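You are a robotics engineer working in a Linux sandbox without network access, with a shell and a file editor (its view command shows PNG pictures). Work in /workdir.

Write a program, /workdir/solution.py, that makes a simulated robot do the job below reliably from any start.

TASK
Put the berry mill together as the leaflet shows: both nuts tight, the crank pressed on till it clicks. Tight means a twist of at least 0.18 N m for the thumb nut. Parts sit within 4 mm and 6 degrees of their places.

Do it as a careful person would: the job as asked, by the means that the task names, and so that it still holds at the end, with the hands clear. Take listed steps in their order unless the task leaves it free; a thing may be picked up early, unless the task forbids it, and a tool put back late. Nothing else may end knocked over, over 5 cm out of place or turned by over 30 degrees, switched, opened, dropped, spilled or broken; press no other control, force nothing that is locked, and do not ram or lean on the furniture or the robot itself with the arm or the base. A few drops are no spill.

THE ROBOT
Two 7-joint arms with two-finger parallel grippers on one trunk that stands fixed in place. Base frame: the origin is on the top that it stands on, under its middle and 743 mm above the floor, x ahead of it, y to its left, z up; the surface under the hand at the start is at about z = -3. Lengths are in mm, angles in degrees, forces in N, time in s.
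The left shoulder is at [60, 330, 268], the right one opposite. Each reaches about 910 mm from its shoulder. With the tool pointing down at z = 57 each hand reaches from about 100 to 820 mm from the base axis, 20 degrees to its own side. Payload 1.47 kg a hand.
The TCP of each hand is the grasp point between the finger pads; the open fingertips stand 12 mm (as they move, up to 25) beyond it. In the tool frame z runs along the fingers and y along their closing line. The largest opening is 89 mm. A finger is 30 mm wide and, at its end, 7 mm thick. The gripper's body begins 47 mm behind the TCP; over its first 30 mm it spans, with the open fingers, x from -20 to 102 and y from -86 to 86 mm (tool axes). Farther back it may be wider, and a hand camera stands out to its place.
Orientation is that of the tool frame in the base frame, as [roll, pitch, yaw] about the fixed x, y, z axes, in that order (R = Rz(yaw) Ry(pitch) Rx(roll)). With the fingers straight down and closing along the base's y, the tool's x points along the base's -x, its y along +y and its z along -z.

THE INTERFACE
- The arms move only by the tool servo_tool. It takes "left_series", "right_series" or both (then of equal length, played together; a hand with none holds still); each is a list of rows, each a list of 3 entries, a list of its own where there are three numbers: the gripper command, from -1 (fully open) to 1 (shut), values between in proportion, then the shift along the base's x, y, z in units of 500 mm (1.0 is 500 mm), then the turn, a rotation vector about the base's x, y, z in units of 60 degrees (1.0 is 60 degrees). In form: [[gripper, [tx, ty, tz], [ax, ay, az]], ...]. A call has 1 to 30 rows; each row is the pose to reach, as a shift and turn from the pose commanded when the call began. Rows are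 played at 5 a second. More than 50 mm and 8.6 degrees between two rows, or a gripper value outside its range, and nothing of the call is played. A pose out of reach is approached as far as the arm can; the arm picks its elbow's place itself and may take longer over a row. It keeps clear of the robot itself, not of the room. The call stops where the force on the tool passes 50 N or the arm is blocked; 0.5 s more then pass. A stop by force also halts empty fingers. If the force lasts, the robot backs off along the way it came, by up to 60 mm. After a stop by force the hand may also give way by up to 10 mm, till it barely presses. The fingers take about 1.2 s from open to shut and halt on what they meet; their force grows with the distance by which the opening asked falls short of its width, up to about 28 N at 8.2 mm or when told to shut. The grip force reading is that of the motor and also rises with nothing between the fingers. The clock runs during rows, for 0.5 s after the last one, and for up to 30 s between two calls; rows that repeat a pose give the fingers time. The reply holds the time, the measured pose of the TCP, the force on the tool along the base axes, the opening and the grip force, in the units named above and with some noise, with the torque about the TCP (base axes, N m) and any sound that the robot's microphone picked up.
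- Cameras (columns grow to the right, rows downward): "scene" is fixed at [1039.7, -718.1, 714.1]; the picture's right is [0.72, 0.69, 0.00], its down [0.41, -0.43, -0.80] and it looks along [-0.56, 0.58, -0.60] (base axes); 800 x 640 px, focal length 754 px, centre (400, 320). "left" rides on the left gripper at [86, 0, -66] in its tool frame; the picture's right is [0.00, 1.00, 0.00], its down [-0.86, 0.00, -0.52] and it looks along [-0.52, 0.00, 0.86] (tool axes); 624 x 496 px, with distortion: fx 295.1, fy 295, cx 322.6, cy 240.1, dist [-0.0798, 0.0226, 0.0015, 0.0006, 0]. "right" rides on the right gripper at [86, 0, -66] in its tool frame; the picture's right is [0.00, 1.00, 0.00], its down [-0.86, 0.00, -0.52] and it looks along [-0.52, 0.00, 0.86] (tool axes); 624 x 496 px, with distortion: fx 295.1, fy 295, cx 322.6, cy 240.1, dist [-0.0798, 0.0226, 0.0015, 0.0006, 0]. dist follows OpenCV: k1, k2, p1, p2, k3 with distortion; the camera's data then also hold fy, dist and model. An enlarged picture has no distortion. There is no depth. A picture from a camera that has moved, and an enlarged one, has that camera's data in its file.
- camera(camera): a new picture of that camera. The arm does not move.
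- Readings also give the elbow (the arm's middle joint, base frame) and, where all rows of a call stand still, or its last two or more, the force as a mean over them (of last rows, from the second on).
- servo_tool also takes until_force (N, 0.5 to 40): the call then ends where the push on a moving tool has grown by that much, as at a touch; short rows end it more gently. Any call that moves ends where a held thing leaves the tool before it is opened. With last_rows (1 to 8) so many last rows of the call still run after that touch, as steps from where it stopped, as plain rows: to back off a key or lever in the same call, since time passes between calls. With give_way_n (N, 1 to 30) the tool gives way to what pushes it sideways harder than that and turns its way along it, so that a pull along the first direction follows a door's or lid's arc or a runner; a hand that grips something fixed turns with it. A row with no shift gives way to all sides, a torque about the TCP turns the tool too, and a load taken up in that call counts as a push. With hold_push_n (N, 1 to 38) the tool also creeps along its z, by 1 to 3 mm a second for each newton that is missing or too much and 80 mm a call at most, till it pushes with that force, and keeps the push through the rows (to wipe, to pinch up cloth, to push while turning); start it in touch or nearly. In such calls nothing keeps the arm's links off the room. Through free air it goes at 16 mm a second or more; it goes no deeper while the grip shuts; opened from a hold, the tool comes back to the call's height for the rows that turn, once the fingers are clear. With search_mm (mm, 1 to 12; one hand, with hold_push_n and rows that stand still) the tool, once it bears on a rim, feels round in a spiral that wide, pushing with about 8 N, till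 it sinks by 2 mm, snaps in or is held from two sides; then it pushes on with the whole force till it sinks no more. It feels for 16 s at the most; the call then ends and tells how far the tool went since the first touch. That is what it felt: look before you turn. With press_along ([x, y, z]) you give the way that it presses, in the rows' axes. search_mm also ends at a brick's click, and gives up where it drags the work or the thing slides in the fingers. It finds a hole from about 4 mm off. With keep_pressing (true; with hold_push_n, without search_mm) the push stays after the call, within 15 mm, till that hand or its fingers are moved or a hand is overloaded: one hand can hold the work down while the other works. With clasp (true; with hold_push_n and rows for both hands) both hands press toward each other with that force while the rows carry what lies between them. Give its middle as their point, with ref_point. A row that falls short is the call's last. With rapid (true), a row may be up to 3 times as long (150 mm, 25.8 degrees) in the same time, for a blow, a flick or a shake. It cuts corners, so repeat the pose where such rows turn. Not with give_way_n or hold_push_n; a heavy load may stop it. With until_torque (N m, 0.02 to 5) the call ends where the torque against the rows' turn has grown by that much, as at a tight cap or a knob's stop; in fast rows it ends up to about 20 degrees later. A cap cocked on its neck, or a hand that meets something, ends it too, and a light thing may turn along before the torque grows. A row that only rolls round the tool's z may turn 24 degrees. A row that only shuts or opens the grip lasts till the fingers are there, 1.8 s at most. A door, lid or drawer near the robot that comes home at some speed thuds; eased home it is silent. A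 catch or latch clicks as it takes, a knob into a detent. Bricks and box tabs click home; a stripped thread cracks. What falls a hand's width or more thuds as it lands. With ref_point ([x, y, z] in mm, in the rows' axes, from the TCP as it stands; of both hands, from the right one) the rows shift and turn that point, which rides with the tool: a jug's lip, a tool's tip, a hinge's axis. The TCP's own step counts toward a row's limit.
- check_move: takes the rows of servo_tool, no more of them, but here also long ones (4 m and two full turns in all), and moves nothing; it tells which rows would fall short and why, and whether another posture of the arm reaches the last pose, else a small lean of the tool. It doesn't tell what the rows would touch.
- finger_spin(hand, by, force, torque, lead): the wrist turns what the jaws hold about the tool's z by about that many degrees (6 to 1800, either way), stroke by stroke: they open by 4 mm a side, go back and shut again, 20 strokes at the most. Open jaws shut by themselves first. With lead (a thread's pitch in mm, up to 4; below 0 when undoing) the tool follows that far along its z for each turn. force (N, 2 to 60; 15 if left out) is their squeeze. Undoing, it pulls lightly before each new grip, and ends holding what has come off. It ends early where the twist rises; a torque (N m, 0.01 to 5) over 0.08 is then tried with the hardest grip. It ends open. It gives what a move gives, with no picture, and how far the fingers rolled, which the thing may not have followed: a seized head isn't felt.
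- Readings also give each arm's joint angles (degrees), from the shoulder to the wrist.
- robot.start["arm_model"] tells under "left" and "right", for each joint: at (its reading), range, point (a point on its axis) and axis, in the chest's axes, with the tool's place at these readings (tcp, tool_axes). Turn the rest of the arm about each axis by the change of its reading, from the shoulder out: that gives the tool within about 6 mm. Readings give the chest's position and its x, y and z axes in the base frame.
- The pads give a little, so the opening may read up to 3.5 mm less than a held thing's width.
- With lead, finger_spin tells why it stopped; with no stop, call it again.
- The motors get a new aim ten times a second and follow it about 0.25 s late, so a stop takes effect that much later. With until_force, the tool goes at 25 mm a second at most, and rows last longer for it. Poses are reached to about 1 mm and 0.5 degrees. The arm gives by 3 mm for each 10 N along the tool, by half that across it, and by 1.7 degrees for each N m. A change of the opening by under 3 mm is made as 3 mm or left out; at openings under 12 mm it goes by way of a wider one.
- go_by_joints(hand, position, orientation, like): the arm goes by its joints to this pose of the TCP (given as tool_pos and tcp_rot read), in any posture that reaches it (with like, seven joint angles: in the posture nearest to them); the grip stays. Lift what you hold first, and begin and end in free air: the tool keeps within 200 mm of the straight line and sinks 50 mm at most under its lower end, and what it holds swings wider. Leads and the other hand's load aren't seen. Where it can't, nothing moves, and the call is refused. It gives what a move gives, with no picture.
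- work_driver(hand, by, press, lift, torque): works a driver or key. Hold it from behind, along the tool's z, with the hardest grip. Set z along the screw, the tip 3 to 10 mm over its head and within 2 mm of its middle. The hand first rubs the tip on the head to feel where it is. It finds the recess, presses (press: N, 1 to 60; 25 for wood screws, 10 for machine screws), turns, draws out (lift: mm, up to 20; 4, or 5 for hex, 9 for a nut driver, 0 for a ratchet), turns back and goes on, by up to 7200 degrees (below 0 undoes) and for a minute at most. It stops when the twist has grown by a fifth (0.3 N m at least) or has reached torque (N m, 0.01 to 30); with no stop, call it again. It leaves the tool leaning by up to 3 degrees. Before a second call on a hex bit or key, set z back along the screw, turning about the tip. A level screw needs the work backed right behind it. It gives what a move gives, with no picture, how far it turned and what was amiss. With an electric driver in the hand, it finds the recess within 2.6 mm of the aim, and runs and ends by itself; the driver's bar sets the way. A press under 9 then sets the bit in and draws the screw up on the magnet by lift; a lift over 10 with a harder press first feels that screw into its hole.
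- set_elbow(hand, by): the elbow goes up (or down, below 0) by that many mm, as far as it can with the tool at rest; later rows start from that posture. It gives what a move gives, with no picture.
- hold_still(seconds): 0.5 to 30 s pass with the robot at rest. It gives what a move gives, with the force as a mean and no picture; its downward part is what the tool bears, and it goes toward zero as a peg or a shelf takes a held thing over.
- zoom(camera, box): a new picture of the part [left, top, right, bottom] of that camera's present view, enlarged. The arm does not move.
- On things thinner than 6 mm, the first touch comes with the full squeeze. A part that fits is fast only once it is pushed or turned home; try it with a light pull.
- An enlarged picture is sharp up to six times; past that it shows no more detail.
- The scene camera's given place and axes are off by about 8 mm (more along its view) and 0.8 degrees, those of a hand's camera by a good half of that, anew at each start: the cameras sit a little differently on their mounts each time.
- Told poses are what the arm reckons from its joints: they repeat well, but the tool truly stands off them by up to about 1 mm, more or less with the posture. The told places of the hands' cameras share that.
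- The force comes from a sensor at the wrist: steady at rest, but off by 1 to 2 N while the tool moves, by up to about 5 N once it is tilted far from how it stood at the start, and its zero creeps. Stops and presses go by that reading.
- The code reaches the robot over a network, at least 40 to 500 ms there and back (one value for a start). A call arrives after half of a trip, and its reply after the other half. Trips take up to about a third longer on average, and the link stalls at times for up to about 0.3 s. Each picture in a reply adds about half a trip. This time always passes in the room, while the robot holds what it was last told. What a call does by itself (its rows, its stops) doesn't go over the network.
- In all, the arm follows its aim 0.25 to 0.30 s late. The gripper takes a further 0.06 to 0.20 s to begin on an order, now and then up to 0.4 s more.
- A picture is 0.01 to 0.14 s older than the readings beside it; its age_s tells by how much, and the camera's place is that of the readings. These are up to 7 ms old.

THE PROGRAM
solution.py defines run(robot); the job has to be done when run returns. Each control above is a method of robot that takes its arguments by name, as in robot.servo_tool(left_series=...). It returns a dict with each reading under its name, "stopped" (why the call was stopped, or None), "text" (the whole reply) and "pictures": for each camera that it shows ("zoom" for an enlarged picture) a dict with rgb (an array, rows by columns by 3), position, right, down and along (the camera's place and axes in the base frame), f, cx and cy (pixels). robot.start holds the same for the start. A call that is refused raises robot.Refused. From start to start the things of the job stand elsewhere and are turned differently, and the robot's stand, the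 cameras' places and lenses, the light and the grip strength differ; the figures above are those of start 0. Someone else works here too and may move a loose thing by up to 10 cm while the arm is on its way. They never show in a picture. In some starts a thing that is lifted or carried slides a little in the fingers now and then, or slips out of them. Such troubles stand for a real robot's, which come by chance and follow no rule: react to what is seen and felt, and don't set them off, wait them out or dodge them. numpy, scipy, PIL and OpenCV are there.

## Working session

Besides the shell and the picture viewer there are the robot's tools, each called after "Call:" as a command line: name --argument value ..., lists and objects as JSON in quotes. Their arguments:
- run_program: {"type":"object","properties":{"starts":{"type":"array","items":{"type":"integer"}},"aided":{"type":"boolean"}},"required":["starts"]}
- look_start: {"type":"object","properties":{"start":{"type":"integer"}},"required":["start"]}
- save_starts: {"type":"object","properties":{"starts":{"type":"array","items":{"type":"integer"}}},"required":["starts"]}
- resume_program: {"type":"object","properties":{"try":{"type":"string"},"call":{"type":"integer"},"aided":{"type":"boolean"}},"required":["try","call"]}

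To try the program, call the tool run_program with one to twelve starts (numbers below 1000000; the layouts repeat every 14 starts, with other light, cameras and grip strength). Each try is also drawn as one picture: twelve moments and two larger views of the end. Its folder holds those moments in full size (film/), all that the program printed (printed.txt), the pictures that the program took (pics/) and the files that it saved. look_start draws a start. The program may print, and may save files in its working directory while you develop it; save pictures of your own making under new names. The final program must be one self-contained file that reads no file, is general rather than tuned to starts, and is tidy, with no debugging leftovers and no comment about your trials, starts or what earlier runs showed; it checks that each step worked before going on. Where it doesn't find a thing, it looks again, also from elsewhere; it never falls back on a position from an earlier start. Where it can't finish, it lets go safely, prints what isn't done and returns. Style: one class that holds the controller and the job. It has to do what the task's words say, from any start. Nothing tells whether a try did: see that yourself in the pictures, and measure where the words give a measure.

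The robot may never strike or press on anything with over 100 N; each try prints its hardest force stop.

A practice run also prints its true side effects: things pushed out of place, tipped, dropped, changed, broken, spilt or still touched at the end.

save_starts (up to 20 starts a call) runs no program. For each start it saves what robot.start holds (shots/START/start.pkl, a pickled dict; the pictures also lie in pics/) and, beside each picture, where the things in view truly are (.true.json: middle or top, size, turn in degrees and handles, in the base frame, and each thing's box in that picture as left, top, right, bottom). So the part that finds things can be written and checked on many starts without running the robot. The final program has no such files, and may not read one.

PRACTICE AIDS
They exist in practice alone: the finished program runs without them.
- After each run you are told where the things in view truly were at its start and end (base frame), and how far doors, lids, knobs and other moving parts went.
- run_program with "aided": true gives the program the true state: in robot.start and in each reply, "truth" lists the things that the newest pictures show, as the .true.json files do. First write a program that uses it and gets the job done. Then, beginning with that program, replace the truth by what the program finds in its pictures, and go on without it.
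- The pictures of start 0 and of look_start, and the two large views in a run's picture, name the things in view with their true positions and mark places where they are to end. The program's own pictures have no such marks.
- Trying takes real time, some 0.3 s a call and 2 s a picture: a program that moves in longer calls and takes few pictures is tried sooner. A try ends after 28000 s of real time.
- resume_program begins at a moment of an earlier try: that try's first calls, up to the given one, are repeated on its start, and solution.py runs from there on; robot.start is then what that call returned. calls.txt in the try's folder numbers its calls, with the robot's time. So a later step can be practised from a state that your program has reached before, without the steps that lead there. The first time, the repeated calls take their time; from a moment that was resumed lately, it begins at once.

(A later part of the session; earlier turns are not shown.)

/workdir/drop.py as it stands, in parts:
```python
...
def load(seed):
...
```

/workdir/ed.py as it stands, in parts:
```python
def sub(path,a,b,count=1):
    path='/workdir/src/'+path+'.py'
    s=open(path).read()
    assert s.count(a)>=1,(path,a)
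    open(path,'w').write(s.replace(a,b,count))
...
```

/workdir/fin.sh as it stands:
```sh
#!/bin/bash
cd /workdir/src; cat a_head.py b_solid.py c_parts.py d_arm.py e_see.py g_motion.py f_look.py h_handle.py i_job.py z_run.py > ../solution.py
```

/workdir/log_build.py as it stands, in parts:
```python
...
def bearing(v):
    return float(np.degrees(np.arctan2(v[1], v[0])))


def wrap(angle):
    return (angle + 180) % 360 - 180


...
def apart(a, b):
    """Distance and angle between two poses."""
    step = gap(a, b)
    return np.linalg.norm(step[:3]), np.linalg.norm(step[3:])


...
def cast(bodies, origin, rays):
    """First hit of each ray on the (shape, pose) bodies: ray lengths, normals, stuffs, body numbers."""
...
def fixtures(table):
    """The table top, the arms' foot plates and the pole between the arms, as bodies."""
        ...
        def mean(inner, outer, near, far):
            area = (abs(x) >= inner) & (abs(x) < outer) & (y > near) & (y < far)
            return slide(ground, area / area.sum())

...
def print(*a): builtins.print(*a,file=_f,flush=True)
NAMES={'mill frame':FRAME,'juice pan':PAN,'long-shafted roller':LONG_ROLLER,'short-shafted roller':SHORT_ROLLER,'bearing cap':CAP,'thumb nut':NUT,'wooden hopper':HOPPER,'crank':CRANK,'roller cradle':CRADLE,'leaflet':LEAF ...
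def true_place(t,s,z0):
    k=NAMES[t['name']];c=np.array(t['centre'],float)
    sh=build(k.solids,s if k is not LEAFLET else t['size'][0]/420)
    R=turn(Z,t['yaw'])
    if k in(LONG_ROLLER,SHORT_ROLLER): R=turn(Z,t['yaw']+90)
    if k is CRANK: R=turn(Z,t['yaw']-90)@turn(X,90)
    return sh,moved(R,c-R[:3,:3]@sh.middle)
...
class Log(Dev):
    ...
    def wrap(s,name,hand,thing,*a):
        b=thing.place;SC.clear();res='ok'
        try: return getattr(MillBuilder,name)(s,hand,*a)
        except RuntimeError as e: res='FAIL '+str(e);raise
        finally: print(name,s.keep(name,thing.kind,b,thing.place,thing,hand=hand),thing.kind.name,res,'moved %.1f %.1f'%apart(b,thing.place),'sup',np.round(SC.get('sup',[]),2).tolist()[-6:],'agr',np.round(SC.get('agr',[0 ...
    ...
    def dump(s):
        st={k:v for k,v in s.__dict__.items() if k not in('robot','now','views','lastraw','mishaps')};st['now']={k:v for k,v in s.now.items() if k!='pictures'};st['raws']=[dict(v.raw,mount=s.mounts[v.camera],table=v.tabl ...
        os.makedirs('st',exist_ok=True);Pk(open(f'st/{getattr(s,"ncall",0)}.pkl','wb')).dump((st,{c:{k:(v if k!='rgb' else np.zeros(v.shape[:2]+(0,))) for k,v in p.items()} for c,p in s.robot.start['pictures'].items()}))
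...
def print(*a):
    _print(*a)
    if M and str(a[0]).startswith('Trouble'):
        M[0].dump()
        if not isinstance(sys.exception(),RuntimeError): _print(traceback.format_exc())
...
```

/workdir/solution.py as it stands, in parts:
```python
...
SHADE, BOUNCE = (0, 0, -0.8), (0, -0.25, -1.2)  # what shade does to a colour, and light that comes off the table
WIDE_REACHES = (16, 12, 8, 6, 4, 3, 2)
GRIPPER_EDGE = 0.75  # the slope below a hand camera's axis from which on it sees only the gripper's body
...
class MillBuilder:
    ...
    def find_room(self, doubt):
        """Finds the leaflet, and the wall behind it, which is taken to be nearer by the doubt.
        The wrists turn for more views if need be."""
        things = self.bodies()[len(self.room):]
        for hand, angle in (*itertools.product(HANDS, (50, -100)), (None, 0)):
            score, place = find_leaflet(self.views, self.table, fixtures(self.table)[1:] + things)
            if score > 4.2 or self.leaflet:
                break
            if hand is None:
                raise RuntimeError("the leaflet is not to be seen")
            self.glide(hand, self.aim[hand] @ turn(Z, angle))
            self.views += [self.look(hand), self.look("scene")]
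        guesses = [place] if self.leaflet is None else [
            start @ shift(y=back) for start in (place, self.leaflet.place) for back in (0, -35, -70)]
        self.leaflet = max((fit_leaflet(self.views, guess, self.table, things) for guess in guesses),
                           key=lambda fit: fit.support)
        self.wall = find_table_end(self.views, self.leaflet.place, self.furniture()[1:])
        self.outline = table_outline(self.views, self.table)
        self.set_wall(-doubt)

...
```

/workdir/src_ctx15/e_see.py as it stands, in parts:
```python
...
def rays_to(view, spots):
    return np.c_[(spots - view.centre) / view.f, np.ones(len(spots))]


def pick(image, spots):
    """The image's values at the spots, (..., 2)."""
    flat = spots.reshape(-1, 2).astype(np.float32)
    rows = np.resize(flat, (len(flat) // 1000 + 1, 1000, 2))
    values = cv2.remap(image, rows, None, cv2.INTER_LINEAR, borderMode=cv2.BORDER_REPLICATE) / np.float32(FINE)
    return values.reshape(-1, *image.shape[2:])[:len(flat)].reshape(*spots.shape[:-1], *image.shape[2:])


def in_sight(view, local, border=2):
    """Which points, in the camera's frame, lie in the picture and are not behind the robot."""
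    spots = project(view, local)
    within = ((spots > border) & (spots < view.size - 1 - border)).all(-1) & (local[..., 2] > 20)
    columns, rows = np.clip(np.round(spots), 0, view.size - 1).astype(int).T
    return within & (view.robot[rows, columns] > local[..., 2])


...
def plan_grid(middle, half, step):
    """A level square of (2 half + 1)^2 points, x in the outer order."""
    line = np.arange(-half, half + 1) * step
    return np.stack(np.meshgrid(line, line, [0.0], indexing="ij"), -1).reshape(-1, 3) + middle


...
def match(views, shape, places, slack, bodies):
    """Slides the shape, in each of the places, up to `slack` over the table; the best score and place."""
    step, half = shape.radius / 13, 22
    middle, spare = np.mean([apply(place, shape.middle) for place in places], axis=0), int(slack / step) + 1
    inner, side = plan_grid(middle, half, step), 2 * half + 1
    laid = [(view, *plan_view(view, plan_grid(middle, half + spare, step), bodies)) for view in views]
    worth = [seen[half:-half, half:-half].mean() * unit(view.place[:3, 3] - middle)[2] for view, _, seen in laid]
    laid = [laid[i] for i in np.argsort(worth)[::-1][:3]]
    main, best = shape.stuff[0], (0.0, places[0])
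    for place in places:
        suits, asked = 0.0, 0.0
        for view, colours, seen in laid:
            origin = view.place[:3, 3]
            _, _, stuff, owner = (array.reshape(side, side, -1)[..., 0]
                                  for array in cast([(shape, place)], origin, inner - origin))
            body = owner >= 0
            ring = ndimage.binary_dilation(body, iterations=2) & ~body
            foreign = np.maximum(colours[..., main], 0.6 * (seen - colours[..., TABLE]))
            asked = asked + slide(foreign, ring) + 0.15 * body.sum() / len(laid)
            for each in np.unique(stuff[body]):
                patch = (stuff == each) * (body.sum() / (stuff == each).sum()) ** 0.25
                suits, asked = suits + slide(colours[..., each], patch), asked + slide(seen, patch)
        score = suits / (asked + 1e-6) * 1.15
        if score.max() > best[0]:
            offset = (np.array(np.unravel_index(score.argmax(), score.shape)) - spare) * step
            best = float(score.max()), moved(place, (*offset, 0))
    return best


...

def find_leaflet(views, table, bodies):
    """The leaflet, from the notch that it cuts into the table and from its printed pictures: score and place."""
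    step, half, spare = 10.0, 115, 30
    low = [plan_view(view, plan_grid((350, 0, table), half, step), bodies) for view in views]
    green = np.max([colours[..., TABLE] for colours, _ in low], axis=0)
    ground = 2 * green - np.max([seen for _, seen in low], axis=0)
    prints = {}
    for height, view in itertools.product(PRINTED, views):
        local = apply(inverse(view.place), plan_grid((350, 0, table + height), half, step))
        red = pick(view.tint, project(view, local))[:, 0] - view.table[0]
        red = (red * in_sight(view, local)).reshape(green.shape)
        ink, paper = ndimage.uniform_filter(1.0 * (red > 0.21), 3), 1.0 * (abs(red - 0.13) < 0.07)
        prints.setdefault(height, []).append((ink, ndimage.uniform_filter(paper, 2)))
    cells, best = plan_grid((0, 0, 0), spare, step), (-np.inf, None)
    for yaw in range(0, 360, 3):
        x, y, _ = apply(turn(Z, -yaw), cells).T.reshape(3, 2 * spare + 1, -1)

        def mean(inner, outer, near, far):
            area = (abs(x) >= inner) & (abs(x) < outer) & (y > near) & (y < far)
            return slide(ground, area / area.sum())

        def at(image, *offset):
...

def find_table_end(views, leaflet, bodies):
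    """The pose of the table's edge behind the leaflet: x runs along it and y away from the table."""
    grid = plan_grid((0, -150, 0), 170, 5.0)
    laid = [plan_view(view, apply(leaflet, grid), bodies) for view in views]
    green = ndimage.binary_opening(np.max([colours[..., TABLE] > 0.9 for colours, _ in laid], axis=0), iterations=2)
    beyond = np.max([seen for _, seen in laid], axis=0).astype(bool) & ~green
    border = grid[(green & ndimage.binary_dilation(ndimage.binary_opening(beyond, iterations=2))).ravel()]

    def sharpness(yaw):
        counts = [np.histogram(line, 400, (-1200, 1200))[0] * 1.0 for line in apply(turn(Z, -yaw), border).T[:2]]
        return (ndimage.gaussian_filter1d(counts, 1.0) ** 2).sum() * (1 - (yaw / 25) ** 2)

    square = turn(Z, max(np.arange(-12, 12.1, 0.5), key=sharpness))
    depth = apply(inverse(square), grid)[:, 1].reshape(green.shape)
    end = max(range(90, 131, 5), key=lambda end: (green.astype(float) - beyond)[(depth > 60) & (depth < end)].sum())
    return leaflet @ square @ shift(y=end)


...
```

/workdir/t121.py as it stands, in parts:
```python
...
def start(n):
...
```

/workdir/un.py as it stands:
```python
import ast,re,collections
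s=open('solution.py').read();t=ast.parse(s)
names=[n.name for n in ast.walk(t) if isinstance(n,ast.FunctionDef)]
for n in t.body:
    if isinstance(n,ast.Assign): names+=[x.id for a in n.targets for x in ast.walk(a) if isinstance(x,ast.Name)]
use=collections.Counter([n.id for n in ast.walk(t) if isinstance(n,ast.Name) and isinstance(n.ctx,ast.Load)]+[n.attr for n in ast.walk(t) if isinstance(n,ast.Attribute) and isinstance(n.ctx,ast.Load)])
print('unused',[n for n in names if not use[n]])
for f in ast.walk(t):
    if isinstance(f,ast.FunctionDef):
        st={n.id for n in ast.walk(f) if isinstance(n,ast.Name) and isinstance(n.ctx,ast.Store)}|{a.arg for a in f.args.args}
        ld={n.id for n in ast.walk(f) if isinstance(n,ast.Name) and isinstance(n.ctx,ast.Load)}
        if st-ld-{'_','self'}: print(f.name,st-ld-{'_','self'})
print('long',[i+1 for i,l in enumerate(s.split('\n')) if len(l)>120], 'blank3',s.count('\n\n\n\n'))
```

Call:
save_starts --starts '[5000,5001,5002,5003,5004,5005,5006,5007,5008,5009,5010,5011,5012,5013,5014,5015,5016,5017,5018,5019]'

```text
shots/5000: start.pkl, pics/000_scene.true.json, pics/000_right.true.json, pics/000_left.true.json
shots/5001: start.pkl, pics/000_scene.true.json, pics/000_right.true.json, pics/000_left.true.json
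shots/5002: start.pkl, pics/000_scene.true.json, pics/000_right.true.json, pics/000_left.true.json
shots/5003: start.pkl, pics/000_scene.true.json, pics/000_right.true.json, pics/000_left.true.json
shots/5004: start.pkl, pics/000_scene.true.json, pics/000_right.true.json, pics/000_left.true.json
shots/5005: start.pkl, pics/000_scene.true.json, pics/000_right.true.json, pics/000_left.true.json
shots/5006: start.pkl, pics/000_scene.true.json, pics/000_right.true.json, pics/000_left.true.json
shots/5007: start.pkl, pics/000_scene.true.json, pics/000_right.true.json, pics/000_left.true.json
shots/5008: start.pkl, pics/000_scene.true.json, pics/000_right.true.json, pics/000_left.true.json
shots/5009: start.pkl, pics/000_scene.true.json, pics/000_right.true.json, pics/000_left.true.json
shots/5010: start.pkl, pics/000_scene.true.json, pics/000_right.true.json, pics/000_left.true.json
shots/5011: start.pkl, pics/000_scene.true.json, pics/000_right.true.json, pics/000_left.true.json
shots/5012: start.pkl, pics/000_scene.true.json, pics/000_right.true.json, pics/000_left.true.json
shots/5013: start.pkl, pics/000_scene.true.json, pics/000_right.true.json, pics/000_left.true.json
shots/5014: start.pkl, pics/000_scene.true.json, pics/000_right.true.json, pics/000_left.true.json
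shots/5015: start.pkl, pics/000_scene.true.json, pics/000_right.true.json, pics/000_left.true.json
shots/5016: start.pkl, pics/000_scene.true.json, pics/000_right.true.json, pics/000_left.true.json
shots/5017: start.pkl, pics/000_scene.true.json, pics/000_right.true.json, pics/000_left.true.json
shots/5018: start.pkl, pics/000_scene.true.json, pics/000_right.true.json, pics/000_left.true.json
shots/5019: start.pkl, pics/000_scene.true.json, pics/000_right.true.json, pics/000_left.true.json
```

Call:
save_starts --starts '[5020,5021,5022,5023,5024,5025,5026,5027,5028,5029,5030,5031,5032,5033,5034,5035,5036,5037,5038,5039]'

```text
shots/5020: start.pkl, pics/000_scene.true.json, pics/000_right.true.json, pics/000_left.true.json
shots/5021: start.pkl, pics/000_scene.true.json, pics/000_right.true.json, pics/000_left.true.json
shots/5022: start.pkl, pics/000_scene.true.json, pics/000_right.true.json, pics/000_left.true.json
shots/5023: start.pkl, pics/000_scene.true.json, pics/000_right.true.json, pics/000_left.true.json
shots/5024: start.pkl, pics/000_scene.true.json, pics/000_right.true.json, pics/000_left.true.json
shots/5025: start.pkl, pics/000_scene.true.json, pics/000_right.true.json, pics/000_left.true.json
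shots/5026: start.pkl, pics/000_scene.true.json, pics/000_right.true.json, pics/000_left.true.json
shots/5027: start.pkl, pics/000_scene.true.json, pics/000_right.true.json, pics/000_left.true.json
shots/5028: start.pkl, pics/000_scene.true.json, pics/000_right.true.json, pics/000_left.true.json
shots/5029: start.pkl, pics/000_scene.true.json, pics/000_right.true.json, pics/000_left.true.json
shots/5030: start.pkl, pics/000_scene.true.json, pics/000_right.true.json, pics/000_left.true.json
shots/5031: start.pkl, pics/000_scene.true.json, pics/000_right.true.json, pics/000_left.true.json
shots/5032: start.pkl, pics/000_scene.true.json, pics/000_right.true.json, pics/000_left.true.json
shots/5033: start.pkl, pics/000_scene.true.json, pics/000_right.true.json, pics/000_left.true.json
shots/5034: start.pkl, pics/000_scene.true.json, pics/000_right.true.json, pics/000_left.true.json
shots/5035: start.pkl, pics/000_scene.true.json, pics/000_right.true.json, pics/000_left.true.json
shots/5036: start.pkl, pics/000_scene.true.json, pics/000_right.true.json, pics/000_left.true.json
shots/5037: start.pkl, pics/000_scene.true.json, pics/000_right.true.json, pics/000_left.true.json
shots/5038: start.pkl, pics/000_scene.true.json, pics/000_right.true.json, pics/000_left.true.json
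shots/5039: start.pkl, pics/000_scene.true.json, pics/000_right.true.json, pics/000_left.true.json
```

Call:
save_starts --starts '[5040,5041,5042,5043,5044,5045,5046,5047,5048,5049,5050,5051,5052,5053,5054,5055,5056,5057,5058,5059]'

```text
shots/5040: start.pkl, pics/000_scene.true.json, pics/000_right.true.json, pics/000_left.true.json
shots/5041: start.pkl, pics/000_scene.true.json, pics/000_right.true.json, pics/000_left.true.json
shots/5042: start.pkl, pics/000_scene.true.json, pics/000_right.true.json, pics/000_left.true.json
shots/5043: start.pkl, pics/000_scene.true.json, pics/000_right.true.json, pics/000_left.true.json
shots/5044: start.pkl, pics/000_scene.true.json, pics/000_right.true.json, pics/000_left.true.json
shots/5045: start.pkl, pics/000_scene.true.json, pics/000_right.true.json, pics/000_left.true.json
shots/5046: start.pkl, pics/000_scene.true.json, pics/000_right.true.json, pics/000_left.true.json
shots/5047: start.pkl, pics/000_scene.true.json, pics/000_right.true.json, pics/000_left.true.json
shots/5048: start.pkl, pics/000_scene.true.json, pics/000_right.true.json, pics/000_left.true.json
shots/5049: start.pkl, pics/000_scene.true.json, pics/000_right.true.json, pics/000_left.true.json
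shots/5050: start.pkl, pics/000_scene.true.json, pics/000_right.true.json, pics/000_left.true.json
shots/5051: start.pkl, pics/000_scene.true.json, pics/000_right.true.json, pics/000_left.true.json
shots/5052: start.pkl, pics/000_scene.true.json, pics/000_right.true.json, pics/000_left.true.json
shots/5053: start.pkl, pics/000_scene.true.json, pics/000_right.true.json, pics/000_left.true.json
shots/5054: start.pkl, pics/000_scene.true.json, pics/000_right.true.json, pics/000_left.true.json
shots/5055: start.pkl, pics/000_scene.true.json, pics/000_right.true.json, pics/000_left.true.json
shots/5056: start.pkl, pics/000_scene.true.json, pics/000_right.true.json, pics/000_left.true.json
shots/5057: start.pkl, pics/000_scene.true.json, pics/000_right.true.json, pics/000_left.true.json
shots/5058: start.pkl, pics/000_scene.true.json, pics/000_right.true.json, pics/000_left.true.json
shots/5059: start.pkl, pics/000_scene.true.json, pics/000_right.true.json, pics/000_left.true.json
```

Call:
save_starts --starts '[5060,5061,5062,5063,5064,5065,5066,5067,5068,5069,5070,5071,5072,5073,5074,5075,5076,5077,5078,5079]'

```text
shots/5060: start.pkl, pics/000_scene.true.json, pics/000_right.true.json, pics/000_left.true.json
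shots/5061: start.pkl, pics/000_scene.true.json, pics/000_right.true.json, pics/000_left.true.json
shots/5062: start.pkl, pics/000_scene.true.json, pics/000_right.true.json, pics/000_left.true.json
shots/5063: start.pkl, pics/000_scene.true.json, pics/000_right.true.json, pics/000_left.true.json
shots/5064: start.pkl, pics/000_scene.true.json, pics/000_right.true.json, pics/000_left.true.json
shots/5065: start.pkl, pics/000_scene.true.json, pics/000_right.true.json, pics/000_left.true.json
shots/5066: start.pkl, pics/000_scene.true.json, pics/000_right.true.json, pics/000_left.true.json
shots/5067: start.pkl, pics/000_scene.true.json, pics/000_right.true.json, pics/000_left.true.json
shots/5068: start.pkl, pics/000_scene.true.json, pics/000_right.true.json, pics/000_left.true.json
shots/5069: start.pkl, pics/000_scene.true.json, pics/000_right.true.json, pics/000_left.true.json
shots/5070: start.pkl, pics/000_scene.true.json, pics/000_right.true.json, pics/000_left.true.json
shots/5071: start.pkl, pics/000_scene.true.json, pics/000_right.true.json, pics/000_left.true.json
shots/5072: start.pkl, pics/000_scene.true.json, pics/000_right.true.json, pics/000_left.true.json
shots/5073: start.pkl, pics/000_scene.true.json, pics/000_right.true.json, pics/000_left.true.json
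shots/5074: start.pkl, pics/000_scene.true.json, pics/000_right.true.json, pics/000_left.true.json
shots/5075: start.pkl, pics/000_scene.true.json, pics/000_right.true.json, pics/000_left.true.json
shots/5076: start.pkl, pics/000_scene.true.json, pics/000_right.true.json, pics/000_left.true.json
shots/5077: start.pkl, pics/000_scene.true.json, pics/000_right.true.json, pics/000_left.true.json
shots/5078: start.pkl, pics/000_scene.true.json, pics/000_right.true.json, pics/000_left.true.json
shots/5079: start.pkl, pics/000_scene.true.json, pics/000_right.true.json, pics/000_left.true.json
```

Call:
save_starts --starts '[5080,5081,5082,5083,5084,5085,5086,5087,5088,5089,5090,5091,5092,5093,5094,5095,5096,5097,5098,5099]'

```text
shots/5080: start.pkl, pics/000_scene.true.json, pics/000_right.true.json, pics/000_left.true.json
shots/5081: start.pkl, pics/000_scene.true.json, pics/000_right.true.json, pics/000_left.true.json
shots/5082: start.pkl, pics/000_scene.true.json, pics/000_right.true.json, pics/000_left.true.json
shots/5083: start.pkl, pics/000_scene.true.json, pics/000_right.true.json, pics/000_left.true.json
shots/5084: start.pkl, pics/000_scene.true.json, pics/000_right.true.json, pics/000_left.true.json
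shots/5085: start.pkl, pics/000_scene.true.json, pics/000_right.true.json, pics/000_left.true.json
shots/5086: start.pkl, pics/000_scene.true.json, pics/000_right.true.json, pics/000_left.true.json
shots/5087: start.pkl, pics/000_scene.true.json, pics/000_right.true.json, pics/000_left.true.json
shots/5088: start.pkl, pics/000_scene.true.json, pics/000_right.true.json, pics/000_left.true.json
shots/5089: start.pkl, pics/000_scene.true.json, pics/000_right.true.json, pics/000_left.true.json
shots/5090: start.pkl, pics/000_scene.true.json, pics/000_right.true.json, pics/000_left.true.json
shots/5091: start.pkl, pics/000_scene.true.json, pics/000_right.true.json, pics/000_left.true.json
shots/5092: start.pkl, pics/000_scene.true.json, pics/000_right.true.json, pics/000_left.true.json
shots/5093: start.pkl, pics/000_scene.true.json, pics/000_right.true.json, pics/000_left.true.json
shots/5094: start.pkl, pics/000_scene.true.json, pics/000_right.true.json, pics/000_left.true.json
shots/5095: start.pkl, pics/000_scene.true.json, pics/000_right.true.json, pics/000_left.true.json
shots/5096: start.pkl, pics/000_scene.true.json, pics/000_right.true.json, pics/000_left.true.json
shots/5097: start.pkl, pics/000_scene.true.json, pics/000_right.true.json, pics/000_left.true.json
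shots/5098: start.pkl, pics/000_scene.true.json, pics/000_right.true.json, pics/000_left.true.json
shots/5099: start.pkl, pics/000_scene.true.json, pics/000_right.true.json, pics/000_left.true.json
```

```bash
cd /workdir && export OMP_NUM_THREADS=1 OPENBLAS_NUM_THREADS=1; cat > t122.py <<'E'
exec(open('t121.py').read())
src=open('src_ctx15/e_see.py').read();src=src[src.index('def find_leaflet'):src.index('def find_table_end')]
src=src.replace("(views, table, bodies):","(views, table, bodies, true):").replace("        if score.max() > best[0]:","""        G=plan_grid((350,0,0),half-spare,step);far=(np.linalg.norm((G-true[:3,3])[:,:2],axis=1)>75)|(abs(wrap(yaw-bearing(true[:3,0])))>12)
        W.append(score.ravel()[far].max())
        if score.max() > best[0]:""").replace("    prints = {}","    prints = {};W=[]").replace("    return best","    return *best,max(W)")
old='''        ink, paper = ndimage.uniform_filter(1.0 * (red > 0.21), 3), 1.0 * (abs(red - 0.13) < 0.07)
        prints.setdefault(height, []).append((ink, ndimage.uniform_filter(paper, 2)))
'''
assert old in src
V={}
for name,new in dict(A=old,B='''        for white in (0.09, 0.14, 0.2):
            ink, paper = ndimage.uniform_filter(1.0 * (red > white + 0.08), 3), 1.0 * (abs(red - white) < 0.06)
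            prints.setdefault(height, []).append((ink, ndimage.uniform_filter(paper, 2)))
''').items():
    exec(src.replace(old,new));V[name]=find_leaflet
out={};part=int(sys.argv[1])
for n in sorted(int(d.split('/')[1]) for d in glob.glob('shots/*'))[part::2]:
    m,T=start(n);L=[t for t in T if t['name']=='leaflet'];F=[t for t in T if t['name']=='mill frame']
    if not L or not F: continue
    sc=F[0]['size'][0]/200;B=[true_place(t,sc,0) for t in T];o=out[n]=dict(col={},suit={})
    for v in m.views:
        g=np.stack(np.meshgrid(np.arange(4,v.size[0]-4,3.),np.arange(4,v.size[1]-4,3.)),-1).reshape(-1,2);r=rays_to(v,g)
        dep,nr,st,ow=cast(B,v.place[:3,3],r@v.place[:3,:3].T);ok=ow>=0;ok[ok]=in_sight(v,r[ok]*dep[ok,None])
        for i,t in enumerate(T):
            k=ok&(ow==i)&(st==B[i][0].stuff[0])
            if k.sum()>(200 if t['name']=='leaflet' else 25): o['col'][v.camera,t['name']]=np.median(pick(v.tint,g[k]),0)-v.table
        o['col'][v.camera,'table']=v.table
    pl=true_place(L[0],1,0)[1]
    for name,f in V.items():
        s,p,w=f(m.views,0.,fixtures(0.)[1:],pl);o[name]=(s,w,*apart(p,pl))
pickle.dump(out,open(f't122_{part}.pkl','wb'))
E
(timeout 570 python t122.py 0 & timeout 570 python t122.py 1; wait) 2>&1 | tail -5; ls t122*
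```

```text
t122.py
t122_0.pkl
t122_1.pkl
```

```bash
cd /workdir && cat > t123.py <<'E'
import pickle,numpy as np
np.set_printoptions(suppress=True,precision=2,linewidth=170)
O={**pickle.load(open('t122_0.pkl','rb')),**pickle.load(open('t122_1.pkl','rb'))};N=np.array(list(O));print(len(N))
for k in 'AB':
    a=np.array([O[n][k] for n in N]);print(k,'low',np.sort(a[:,0])[:10],'wrong hi',np.sort(a[:,1])[-8:],'margin',np.sort(a[:,0]-a[:,1])[:8]);print('  bad',[(int(n),r) for n,r in zip(N,a) if r[2]>55 or r[3]>9])
def col(n,name):
    x=[O[n]['col'][c,name] for c in('left','right') if (c,name) in O[n]['col']];return np.mean(x,0) if x else np.full(3,np.nan)
P=np.array([col(n,'leaflet') for n in N])
for name in ('mill frame','juice pan','long-shafted roller','bearing cap','thumb nut','wooden hopper','roller cradle','crank'):
    C=np.array([col(n,name) for n in N]);k=np.isfinite(C[:,0]+P[:,0]);s=[]
    for i in (0,1,2):
        b=np.polyfit(P[k,i],C[k,i],1);s+=[C[k,i].mean(),C[k,i].std(),b[0],(C[k,i]-np.polyval(b,P[k,i])).std()]
    print(name[:12].ljust(12),k.sum(),np.round(s[:4],3).tolist(),np.round(s[4:8],3).tolist(),np.round(s[8:],2).tolist())
k=np.isfinite(P[:,0]);N,P=N[k],P[k];print('paper',P.mean(0),P.std(0))
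for i in (0,1,2):
    o=np.argsort(P[:,i]);print([(int(N[j]),round(float(P[j,i]),2)) for j in [*o[:4],*o[-5:]]])
T=np.array([col(n,'table') for n in N]);o=np.argsort(T[:,2]);print([(int(N[j]),round(float(T[j,2]),2)) for j in [*o[:4],*o[-4:]]])
E
python t123.py
```

```text
192
A low [4.21 4.63 5.   5.06 5.07 5.07 5.12 5.18 5.24 5.24] wrong hi [6.63 6.67 6.73 6.74 6.82 6.89 6.92 7.12] margin [0.   0.   0.   0.07 0.3  0.39 0.43 0.5 ]
  bad [(14, array([ 5.07,  5.07, 79.1 ,  1.  ])), (5000, array([ 5.81,  5.81, 90.79,  5.  ])), (5014, array([ 5.94,  5.94, 91.66,  5.  ])), (5016, array([ 7.66,  6.17, 55.33,  0.  ])), (5052, array([6.83, 6.05, 8.38, 9.  ])), (5054, array([ 5.52,  5.09, 15.21, 10.  ])), (5068, array([ 5.06,  4.99, 11.67, 10.  ]))]
B low [5.07 5.18 5.26 5.27 5.4  5.46 5.66 5.66 5.73 5.77] wrong hi [6.7  6.73 6.77 6.84 6.9  6.99 7.11 7.17] margin [0.   0.   0.   0.05 0.38 0.44 0.5  0.6 ]
  bad [(0, array([ 6.14,  5.54, 61.74,  4.  ])), (14, array([ 5.26,  5.26, 79.35,  4.  ])), (185, array([ 7.19,  6.13, 41.93, 11.  ])), (5000, array([ 6.6 ,  6.6 , 76.69,  5.  ])), (5014, array([ 5.88,  5.88, 91.66,  5.  ])), (5016, array([ 7.56,  6.29, 55.33,  0.  ])), (5068, array([ 5.46,  5.41, 11.67, 10.  ])), (186, array([ 7.71,  7.11, 57.28,  0.  ]))]
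mill frame   171 [0.732, 0.084, 0.941, 0.081] [-0.026, 0.147, 0.884, 0.143] [-0.75, 0.21, 0.75, 0.18]
juice pan    150 [0.127, 0.028, 0.932, 0.017] [0.087, 0.048, 0.847, 0.034] [0.2, 0.22, 0.3, 0.22]
long-shafted 106 [0.335, 0.042, 0.859, 0.035] [-0.187, 0.085, 0.671, 0.082] [0.05, 0.17, 0.5, 0.16]
bearing cap  188 [0.295, 0.074, 1.256, 0.067] [-0.581, 0.193, 0.855, 0.191] [-0.1, 0.27, 0.12, 0.27]
thumb nut    148 [0.071, 0.028, 0.595, 0.023] [0.143, 0.052, 0.653, 0.045] [-0.52, 0.17, 0.37, 0.16]
wooden hoppe 142 [0.341, 0.056, 0.746, 0.053] [-0.235, 0.109, 0.53, 0.107] [-0.28, 0.21, 0.6, 0.19]
roller cradl 145 [0.268, 0.057, 0.927, 0.052] [-0.044, 0.063, 0.685, 0.056] [-0.43, 0.16, 0.47, 0.15]
crank        162 [0.569, 0.148, 0.168, 0.148] [0.044, 0.098, 0.547, 0.095] [-0.46, 0.16, 0.59, 0.14]
paper [0.13 0.12 0.38] [0.03 0.04 0.14]
[(5032, 0.08), (184, 0.09), (28, 0.09), (5083, 0.09), (154, 0.18), (7, 0.19), (5091, 0.19), (197, 0.19), (5001, 0.2)]
[(5084, 0.03), (5058, 0.04), (18, 0.04), (186, 0.05), (3158, 0.2), (5067, 0.2), (24, 0.21), (5049, 0.22), (5033, 0.22)]
[(5037, 0.01), (5023, 0.02), (5095, 0.04), (5058, 0.05), (5022, 0.59), (197, 0.61), (144, 0.62), (5040, 0.63), (5094, 0.64)]
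[(5041, 4.26), (5062, 4.39), (5036, 4.4), (174, 4.4), (5081, 5.02), (5051, 5.02), (5011, 5.08), (5076, 5.12)]
```

```bash
cd /workdir && python - <<'E'
from ed import *
sub('e_see','''        ink, paper = ndimage.uniform_filter(1.0 * (red > 0.21), 3), 1.0 * (abs(red - 0.13) < 0.07)
        prints.setdefault(height, []).append((ink, ndimage.uniform_filter(paper, 2)))
''','''        for white in PAPER_TINTS:
            ink, paper = ndimage.uniform_filter(1.0 * (red > white + 0.08), 3), 1.0 * (abs(red - white) < 0.06)
            prints.setdefault(height, []).append((ink, ndimage.uniform_filter(paper, 2)))
''')
sub('e_see','''WIDE_REACHES = ''','''PAPER_TINTS = (0.09, 0.14, 0.2)  # how much redder than the table white paper may look
WIDE_REACHES = ''')
sub('f_look','if score > 4.2 or self.leaflet:','if score > (4.2 if hand else 3.5) or self.leaflet:')
E
./fin.sh; cp solution.py final_v8.py; rm -rf src_ctx15; cp -r src src_ctx15; ./mk.sh x_log.py; python -c "import ast;ast.parse(open('solution.py').read())"
```

```text
(no output)
```

Call:
run_program --starts '[3158,5001,5032,5033,5084,5037,5041,5076]' --aided true

```text
start 3158: the program ran to its end; ended at 1184 s after 445 calls; force stops 0; side effects: none; picture: runs/075_start3158/film.png
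truly, at the start (base frame, mm): mill frame middle [491.0, -247.0, 66.0], turned 8.0 degrees; juice pan middle [603.0, -43.0, 15.0], turned 129.0 degrees; long-shafted roller middle [277.0, -122.0, 24.0], turned -84.0 degrees; short-shafted roller middle [255.0, -56.0, 24.0], turned -84.0 degrees; bearing cap middle [412.0, -42.0, 12.0], turned -56.0 degrees; bearing cap middle [189.0, 75.0, 12.0], turned 18.0 degrees; wooden hopper middle [912.0, -210.0, 41.0], turned -112.0 degrees; thumb nut middle [329.0, -276.0, 6.0], turned -137.0 degrees; thumb nut middle [540.0, 95.0, 6.0], turned 21.0 degrees; crank middle [851.0, -69.0, 9.0], turned -6.0 degrees; leaflet middle [613.0, 232.0, 127.0], turned -7.0 degrees; roller cradle middle [259.0, -91.0, 8.0], turned 6.0 degrees
truly, at the end (base frame, mm): mill frame middle [479.0, -250.0, 66.0], turned 7.0 degrees; juice pan middle [481.0, -267.0, 29.0], turned 7.0 degrees; long-shafted roller middle [494.0, -268.0, 93.0], turned -83.0 degrees; short-shafted roller middle [478.0, -231.0, 93.0], turned -83.0 degrees; bearing cap middle [422.0, -258.0, 113.0], turned 7.0 degrees; bearing cap middle [538.0, -243.0, 113.0], turned 7.0 degrees; wooden hopper middle [481.0, -250.0, 136.0], turned -173.0 degrees; thumb nut middle [538.0, -243.0, 133.0], turned -19.0 degrees; thumb nut middle [421.0, -257.0, 133.0], turned 171.0 degrees; crank middle [599.0, -255.0, 63.0], turned -84.0 degrees

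start 5001: the program ran to its end; ended at 1143 s after 449 calls; force stops 0; side effects: none; picture: runs/075_start5001/film.png
truly, at the start (base frame, mm): mill frame middle [427.0, 68.0, 59.0], turned 50.0 degrees; juice pan middle [138.0, 161.0, 9.0], turned 24.0 degrees; long-shafted roller middle [545.0, 431.0, 18.0], turned 154.0 degrees; short-shafted roller middle [612.0, 414.0, 18.0], turned 154.0 degrees; bearing cap middle [553.0, 212.0, 5.0], turned 30.0 degrees; bearing cap middle [313.0, 350.0, 5.0], turned -37.0 degrees; wooden hopper middle [95.0, -130.0, 35.0], turned -169.0 degrees; thumb nut middle [571.0, 563.0, 0.0], turned -45.0 degrees; thumb nut middle [689.0, 211.0, 0.0], turned -51.0 degrees; crank middle [229.0, -34.0, 3.0], turned -125.0 degrees; roller cradle middle [580.0, 430.0, 2.0], turned -116.0 degrees; leaflet middle [725.0, 39.0, 118.0], turned -134.0 degrees
truly, at the end (base frame, mm): mill frame middle [377.0, 109.0, 59.0], turned 46.0 degrees; juice pan middle [390.0, 98.0, 23.0], turned 46.0 degrees; long-shafted roller middle [400.0, 105.0, 87.0], turned -44.0 degrees; short-shafted roller middle [364.0, 123.0, 87.0], turned 136.0 degrees; bearing cap middle [337.0, 68.0, 106.0], turned 46.0 degrees; bearing cap middle [419.0, 152.0, 106.0], turned -135.0 degrees; wooden hopper middle [378.0, 111.0, 129.0], turned -134.0 degrees; thumb nut middle [418.0, 152.0, 127.0], turned -33.0 degrees; thumb nut middle [337.0, 67.0, 127.0], turned -1.0 degrees; crank middle [474.0, 181.0, 56.0], turned -45.0 degrees

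start 5032: the program ran to its end; ended at 1147 s after 479 calls; force stops 0; side effects: none; picture: runs/075_start5032/film.png
truly, at the start (base frame, mm): mill frame middle [319.0, 249.0, 61.0], turned 177.0 degrees; juice pan middle [176.0, -64.0, 8.0], turned -81.0 degrees; long-shafted roller middle [215.0, 503.0, 17.0], turned 167.0 degrees; short-shafted roller middle [288.0, 501.0, 17.0], turned 167.0 degrees; bearing cap middle [552.0, 439.0, 4.0], turned -122.0 degrees; wooden hopper middle [427.0, -263.0, 35.0], turned 88.0 degrees; thumb nut middle [312.0, 390.0, -1.0], turned -174.0 degrees; thumb nut middle [410.0, 447.0, -1.0], turned 15.0 degrees; crank middle [383.0, -45.0, 1.0], turned -59.0 degrees; leaflet middle [568.0, 132.0, 131.0], turned -87.0 degrees; roller cradle middle [251.0, 509.0, 0.0], turned -103.0 degrees
truly, at the end (base frame, mm): mill frame middle [326.0, 111.0, 61.0], turned 152.0 degrees; juice pan middle [332.0, 128.0, 23.0], turned 152.0 degrees; long-shafted roller middle [324.0, 135.0, 89.0], turned 62.0 degrees; short-shafted roller middle [316.0, 94.0, 89.0], turned -118.0 degrees; bearing cap middle [381.0, 83.0, 109.0], turned 152.0 degrees; bearing cap middle [272.0, 140.0, 109.0], turned 152.0 degrees; wooden hopper middle [327.0, 111.0, 133.0], turned -28.0 degrees; thumb nut middle [272.0, 140.0, 130.0], turned -145.0 degrees; thumb nut middle [380.0, 83.0, 130.0], turned 3.0 degrees; crank middle [226.0, 187.0, 58.0], turned 62.0 degrees; roller cradle middle [251.0, 509.0, 0.0], turned -103.0 degrees

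start 5033: the program ran to its end; ended at 1397 s after 514 calls; force stops 0; side effects: none; picture: runs/075_start5033/film.png
truly, at the start (base frame, mm): mill frame middle [404.0, 14.0, 68.0], turned 46.0 degrees; juice pan middle [272.0, 144.0, 15.0], turned 46.0 degrees; long-shafted roller middle [507.0, 390.0, 25.0], turned 130.0 degrees; short-shafted roller middle [564.0, 345.0, 25.0], turned 130.0 degrees; bearing cap middle [347.0, 199.0, 12.0], turned 49.0 degrees; bearing cap middle [292.0, 367.0, 12.0], turned 59.0 degrees; wooden hopper middle [139.0, -83.0, 42.0], turned -51.0 degrees; thumb nut middle [519.0, 106.0, 6.0], turned -15.0 degrees; thumb nut middle [682.0, 446.0, 6.0], turned 26.0 degrees; crank middle [274.0, -128.0, 9.0], turned -141.0 degrees; leaflet middle [593.0, -99.0, 135.0], turned -137.0 degrees; roller cradle middle [540.0, 374.0, 8.0], turned -140.0 degrees
truly, at the end (base frame, mm): mill frame middle [358.0, 106.0, 68.0], turned 41.0 degrees; juice pan middle [369.0, 93.0, 30.0], turned 42.0 degrees; long-shafted roller middle [381.0, 99.0, 96.0], turned -48.0 degrees; short-shafted roller middle [344.0, 121.0, 96.0], turned 131.0 degrees; bearing cap middle [312.0, 67.0, 116.0], turned 41.0 degrees; bearing cap middle [403.0, 146.0, 116.0], turned 41.0 degrees; wooden hopper middle [358.0, 107.0, 140.0], turned -139.0 degrees; thumb nut middle [312.0, 66.0, 137.0], turned -60.0 degrees; thumb nut middle [403.0, 146.0, 137.0], turned -52.0 degrees; crank middle [462.0, 173.0, 65.0], turned -51.0 degrees

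start 5084: the program ran to its end; ended at 1033 s after 446 calls; force stops 0; side effects: none; picture: runs/075_start5084/film.png
truly, at the start (base frame, mm): mill frame middle [482.0, -92.0, 63.0], turned 94.0 degrees; juice pan middle [342.0, 125.0, 10.0], turned -15.0 degrees; long-shafted roller middle [755.0, 60.0, 19.0], turned 53.0 degrees; short-shafted roller middle [723.0, -6.0, 19.0], turned 53.0 degrees; bearing cap middle [668.0, -223.0, 6.0], turned 8.0 degrees; bearing cap middle [749.0, -132.0, 6.0], turned 136.0 degrees; wooden hopper middle [136.0, 7.0, 37.0], turned 175.0 degrees; thumb nut middle [649.0, -309.0, 1.0], turned 115.0 degrees; thumb nut middle [676.0, -134.0, 1.0], turned 77.0 degrees; crank middle [270.0, -92.0, 4.0], turned 169.0 degrees; leaflet middle [535.0, -443.0, 118.0], turned 175.0 degrees; roller cradle middle [746.0, 24.0, 3.0], turned 143.0 degrees
truly, at the end (base frame, mm): mill frame middle [482.0, -92.0, 63.0], turned 95.0 degrees; juice pan middle [500.0, -90.0, 25.0], turned 95.0 degrees; long-shafted roller middle [501.0, -77.0, 92.0], turned 5.0 degrees; short-shafted roller middle [462.0, -95.0, 92.0], turned -175.0 degrees; bearing cap middle [487.0, -153.0, 112.0], turned -85.0 degrees; bearing cap middle [477.0, -30.0, 112.0], turned 95.0 degrees; wooden hopper middle [482.0, -92.0, 137.0], turned 94.0 degrees; thumb nut middle [477.0, -30.0, 134.0], turned -37.0 degrees; thumb nut middle [487.0, -153.0, 134.0], turned -112.0 degrees; crank middle [492.0, 34.0, 60.0], turned -98.0 degrees

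start 5037: the program ran to its end; ended at 1239 s after 568 calls; force stops 0; side effects: none; picture: runs/075_start5037/film.png
truly, at the start (base frame, mm): mill frame middle [522.0, -68.0, 65.0], turned 170.0 degrees; juice pan middle [556.0, -292.0, 16.0], turned 22.0 degrees; long-shafted roller middle [220.0, -71.0, 25.0], turned -101.0 degrees; short-shafted roller middle [219.0, -3.0, 25.0], turned -101.0 degrees; bearing cap middle [129.0, 129.0, 12.0], turned 151.0 degrees; bearing cap middle [260.0, 133.0, 12.0], turned 110.0 degrees; wooden hopper middle [845.0, -254.0, 41.0], turned 143.0 degrees; thumb nut middle [506.0, 92.0, 7.0], turned -141.0 degrees; thumb nut middle [309.0, -235.0, 7.0], turned -121.0 degrees; crank middle [730.0, -113.0, 10.0], turned 17.0 degrees; leaflet middle [536.0, 246.0, 130.0], turned -21.0 degrees; roller cradle middle [213.0, -38.0, 9.0], turned -11.0 degrees
truly, at the end (base frame, mm): mill frame middle [530.0, -65.0, 65.0], turned 171.0 degrees; juice pan middle [531.0, -49.0, 30.0], turned 171.0 degrees; long-shafted roller middle [521.0, -44.0, 92.0], turned 81.0 degrees; short-shafted roller middle [528.0, -85.0, 92.0], turned -99.0 degrees; bearing cap middle [587.0, -75.0, 111.0], turned 171.0 degrees; bearing cap middle [474.0, -57.0, 111.0], turned 171.0 degrees; wooden hopper middle [531.0, -65.0, 134.0], turned 171.0 degrees; thumb nut middle [474.0, -56.0, 131.0], turned -173.0 degrees; thumb nut middle [587.0, -74.0, 131.0], turned -77.0 degrees; crank middle [419.0, -29.0, 63.0], turned -97.0 degrees

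start 5041: the program ran to its end; ended at 1168 s after 525 calls; force stops 0; side effects: none; picture: runs/075_start5041/film.png
truly, at the start (base frame, mm): mill frame middle [244.0, 314.0, 67.0], turned -94.0 degrees; juice pan middle [155.0, 69.0, 16.0], turned -151.0 degrees; long-shafted roller middle [355.0, 517.0, 25.0], turned -163.0 degrees; short-shafted roller middle [417.0, 551.0, 25.0], turned -163.0 degrees; bearing cap middle [401.0, 161.0, 13.0], turned 166.0 degrees; bearing cap middle [106.0, 477.0, 13.0], turned 139.0 degrees; wooden hopper middle [286.0, -164.0, 42.0], turned 142.0 degrees; thumb nut middle [515.0, 546.0, 7.0], turned -178.0 degrees; thumb nut middle [399.0, 259.0, 7.0], turned 128.0 degrees; crank middle [546.0, 14.0, 10.0], turned -108.0 degrees; roller cradle middle [382.0, 540.0, 9.0], turned -73.0 degrees; leaflet middle [636.0, 297.0, 125.0], turned -89.0 degrees
truly, at the end (base frame, mm): mill frame middle [339.0, 362.0, 67.0], turned -33.0 degrees; juice pan middle [329.0, 348.0, 30.0], turned -33.0 degrees; long-shafted roller middle [339.0, 339.0, 94.0], turned -123.0 degrees; short-shafted roller middle [351.0, 379.0, 94.0], turned 57.0 degrees; bearing cap middle [290.0, 394.0, 114.0], turned -32.0 degrees; wooden hopper middle [341.0, 363.0, 137.0], turned -33.0 degrees; thumb nut middle [389.0, 331.0, 134.0], turned 12.0 degrees; thumb nut middle [290.0, 394.0, 134.0], turned 2.0 degrees; crank middle [428.0, 281.0, 64.0], turned -132.0 degrees; roller cradle middle [383.0, 540.0, 9.0], turned -73.0 degrees

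start 5076: the program ran to its end; ended at 964 s after 447 calls; force stops 0; side effects: none; picture: runs/075_start5076/film.png
truly, at the start (base frame, mm): mill frame middle [491.0, -247.0, 66.0], turned 8.0 degrees; juice pan middle [603.0, -43.0, 15.0], turned 129.0 degrees; long-shafted roller middle [277.0, -122.0, 24.0], turned -84.0 degrees; short-shafted roller middle [255.0, -56.0, 24.0], turned -84.0 degrees; bearing cap middle [412.0, -42.0, 12.0], turned -56.0 degrees; bearing cap middle [189.0, 75.0, 12.0], turned 18.0 degrees; wooden hopper middle [912.0, -210.0, 41.0], turned -112.0 degrees; thumb nut middle [329.0, -276.0, 6.0], turned -137.0 degrees; thumb nut middle [540.0, 95.0, 6.0], turned 21.0 degrees; crank middle [851.0, -69.0, 9.0], turned -6.0 degrees; leaflet middle [613.0, 232.0, 127.0], turned -7.0 degrees; roller cradle middle [259.0, -91.0, 8.0], turned 6.0 degrees
truly, at the end (base frame, mm): mill frame middle [490.0, -247.0, 66.0], turned 8.0 degrees; juice pan middle [491.0, -264.0, 29.0], turned 8.0 degrees; long-shafted roller middle [505.0, -265.0, 93.0], turned -82.0 degrees; short-shafted roller middle [489.0, -228.0, 93.0], turned -82.0 degrees; bearing cap middle [431.0, -255.0, 113.0], turned 5.0 degrees; bearing cap middle [548.0, -240.0, 113.0], turned 5.0 degrees; wooden hopper middle [491.0, -247.0, 136.0], turned 7.0 degrees; thumb nut middle [548.0, -240.0, 133.0], turned -2.0 degrees; thumb nut middle [432.0, -255.0, 133.0], turned 36.0 degrees; crank middle [610.0, -251.0, 63.0], turned 100.0 degrees
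```

```bash
cd /workdir && cp final_v8.py solution.py; for s in 3158 5001 5032 5033 5084 5037 5041 5076; do echo "== $s $(grep -c 'torque asked' runs/075_start$s/dev.txt) $(grep -c snap runs/075_start$s/dev.txt): $(grep -E "^(SHORT|Trouble|Giving|Not done|Traceback|.*Error|The mill)" runs/075_start$s/dev.txt | sed 's/Trouble: //' | cut -c1-60 | tr '\n' ' ')"; done; grep -h "leant\|DEV[4-9][0-9]\|DEV[0-9][0-9][0-9]" runs/075*/dev.txt | grep -v "held thing" | cut -c1-160; python un.py; awk 'length>120' solution.py | wc -l; cat endchk.py
```

```text
== 3158 2 1: SHORT FAIL right [10.3  2.3] [ 633. -253.  108.] The mill is put together. 
== 5001 2 1: The mill is put together. 
== 5032 2 1: SHORT FAIL right [12.6  1.3] [208. 192. 104.] The mill is put together. 
== 5033 2 1: The mill is put together. 
== 5084 2 1: SHORT FAIL left [11.3  1.3] [490.  53. 106.] The mill is put together. 
== 5037 2 1: the open fingers do not get round the pan. the open fingers do not get round the pan. the cap has slipped out of the fingers. the crank has slipped out of the fingers. SHORT FAIL right [14.8  1.8] [392. -25. 107.] The mill is put together. 
== 5041 2 1: the cap is not where it was. SHORT FAIL right [23.7  1.9] [447. 267. 110.] The mill is put together. 
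== 5076 2 1: the hopper is not where it was. The mill is put together. 
unused ['run', '__init__']
long [] blank3 0
0
# usage: lines "start: name x y z yaw; ..." on stdin ; frame first
import sys,numpy as np
for line in sys.stdin:
    if not line.strip(): continue
    s,rest=line.split(':');it=[p.split() for p in rest.split(';')]
    f=np.array(it[0][1:],float);a=np.radians(f[3]);R=np.array([[np.cos(a),np.sin(a),0],[-np.sin(a),np.cos(a),0],[0,0,1]])
    print(s,' '.join(f"{p[0]}{np.round(R@(np.array(p[1:4],float)-f[:3])).astype(int).tolist()}".replace(' ','')+(f"y{(float(p[4])-f[3]+45)%90-45:.0f}" if len(p)>4 else '') for p in it[1:]))
```

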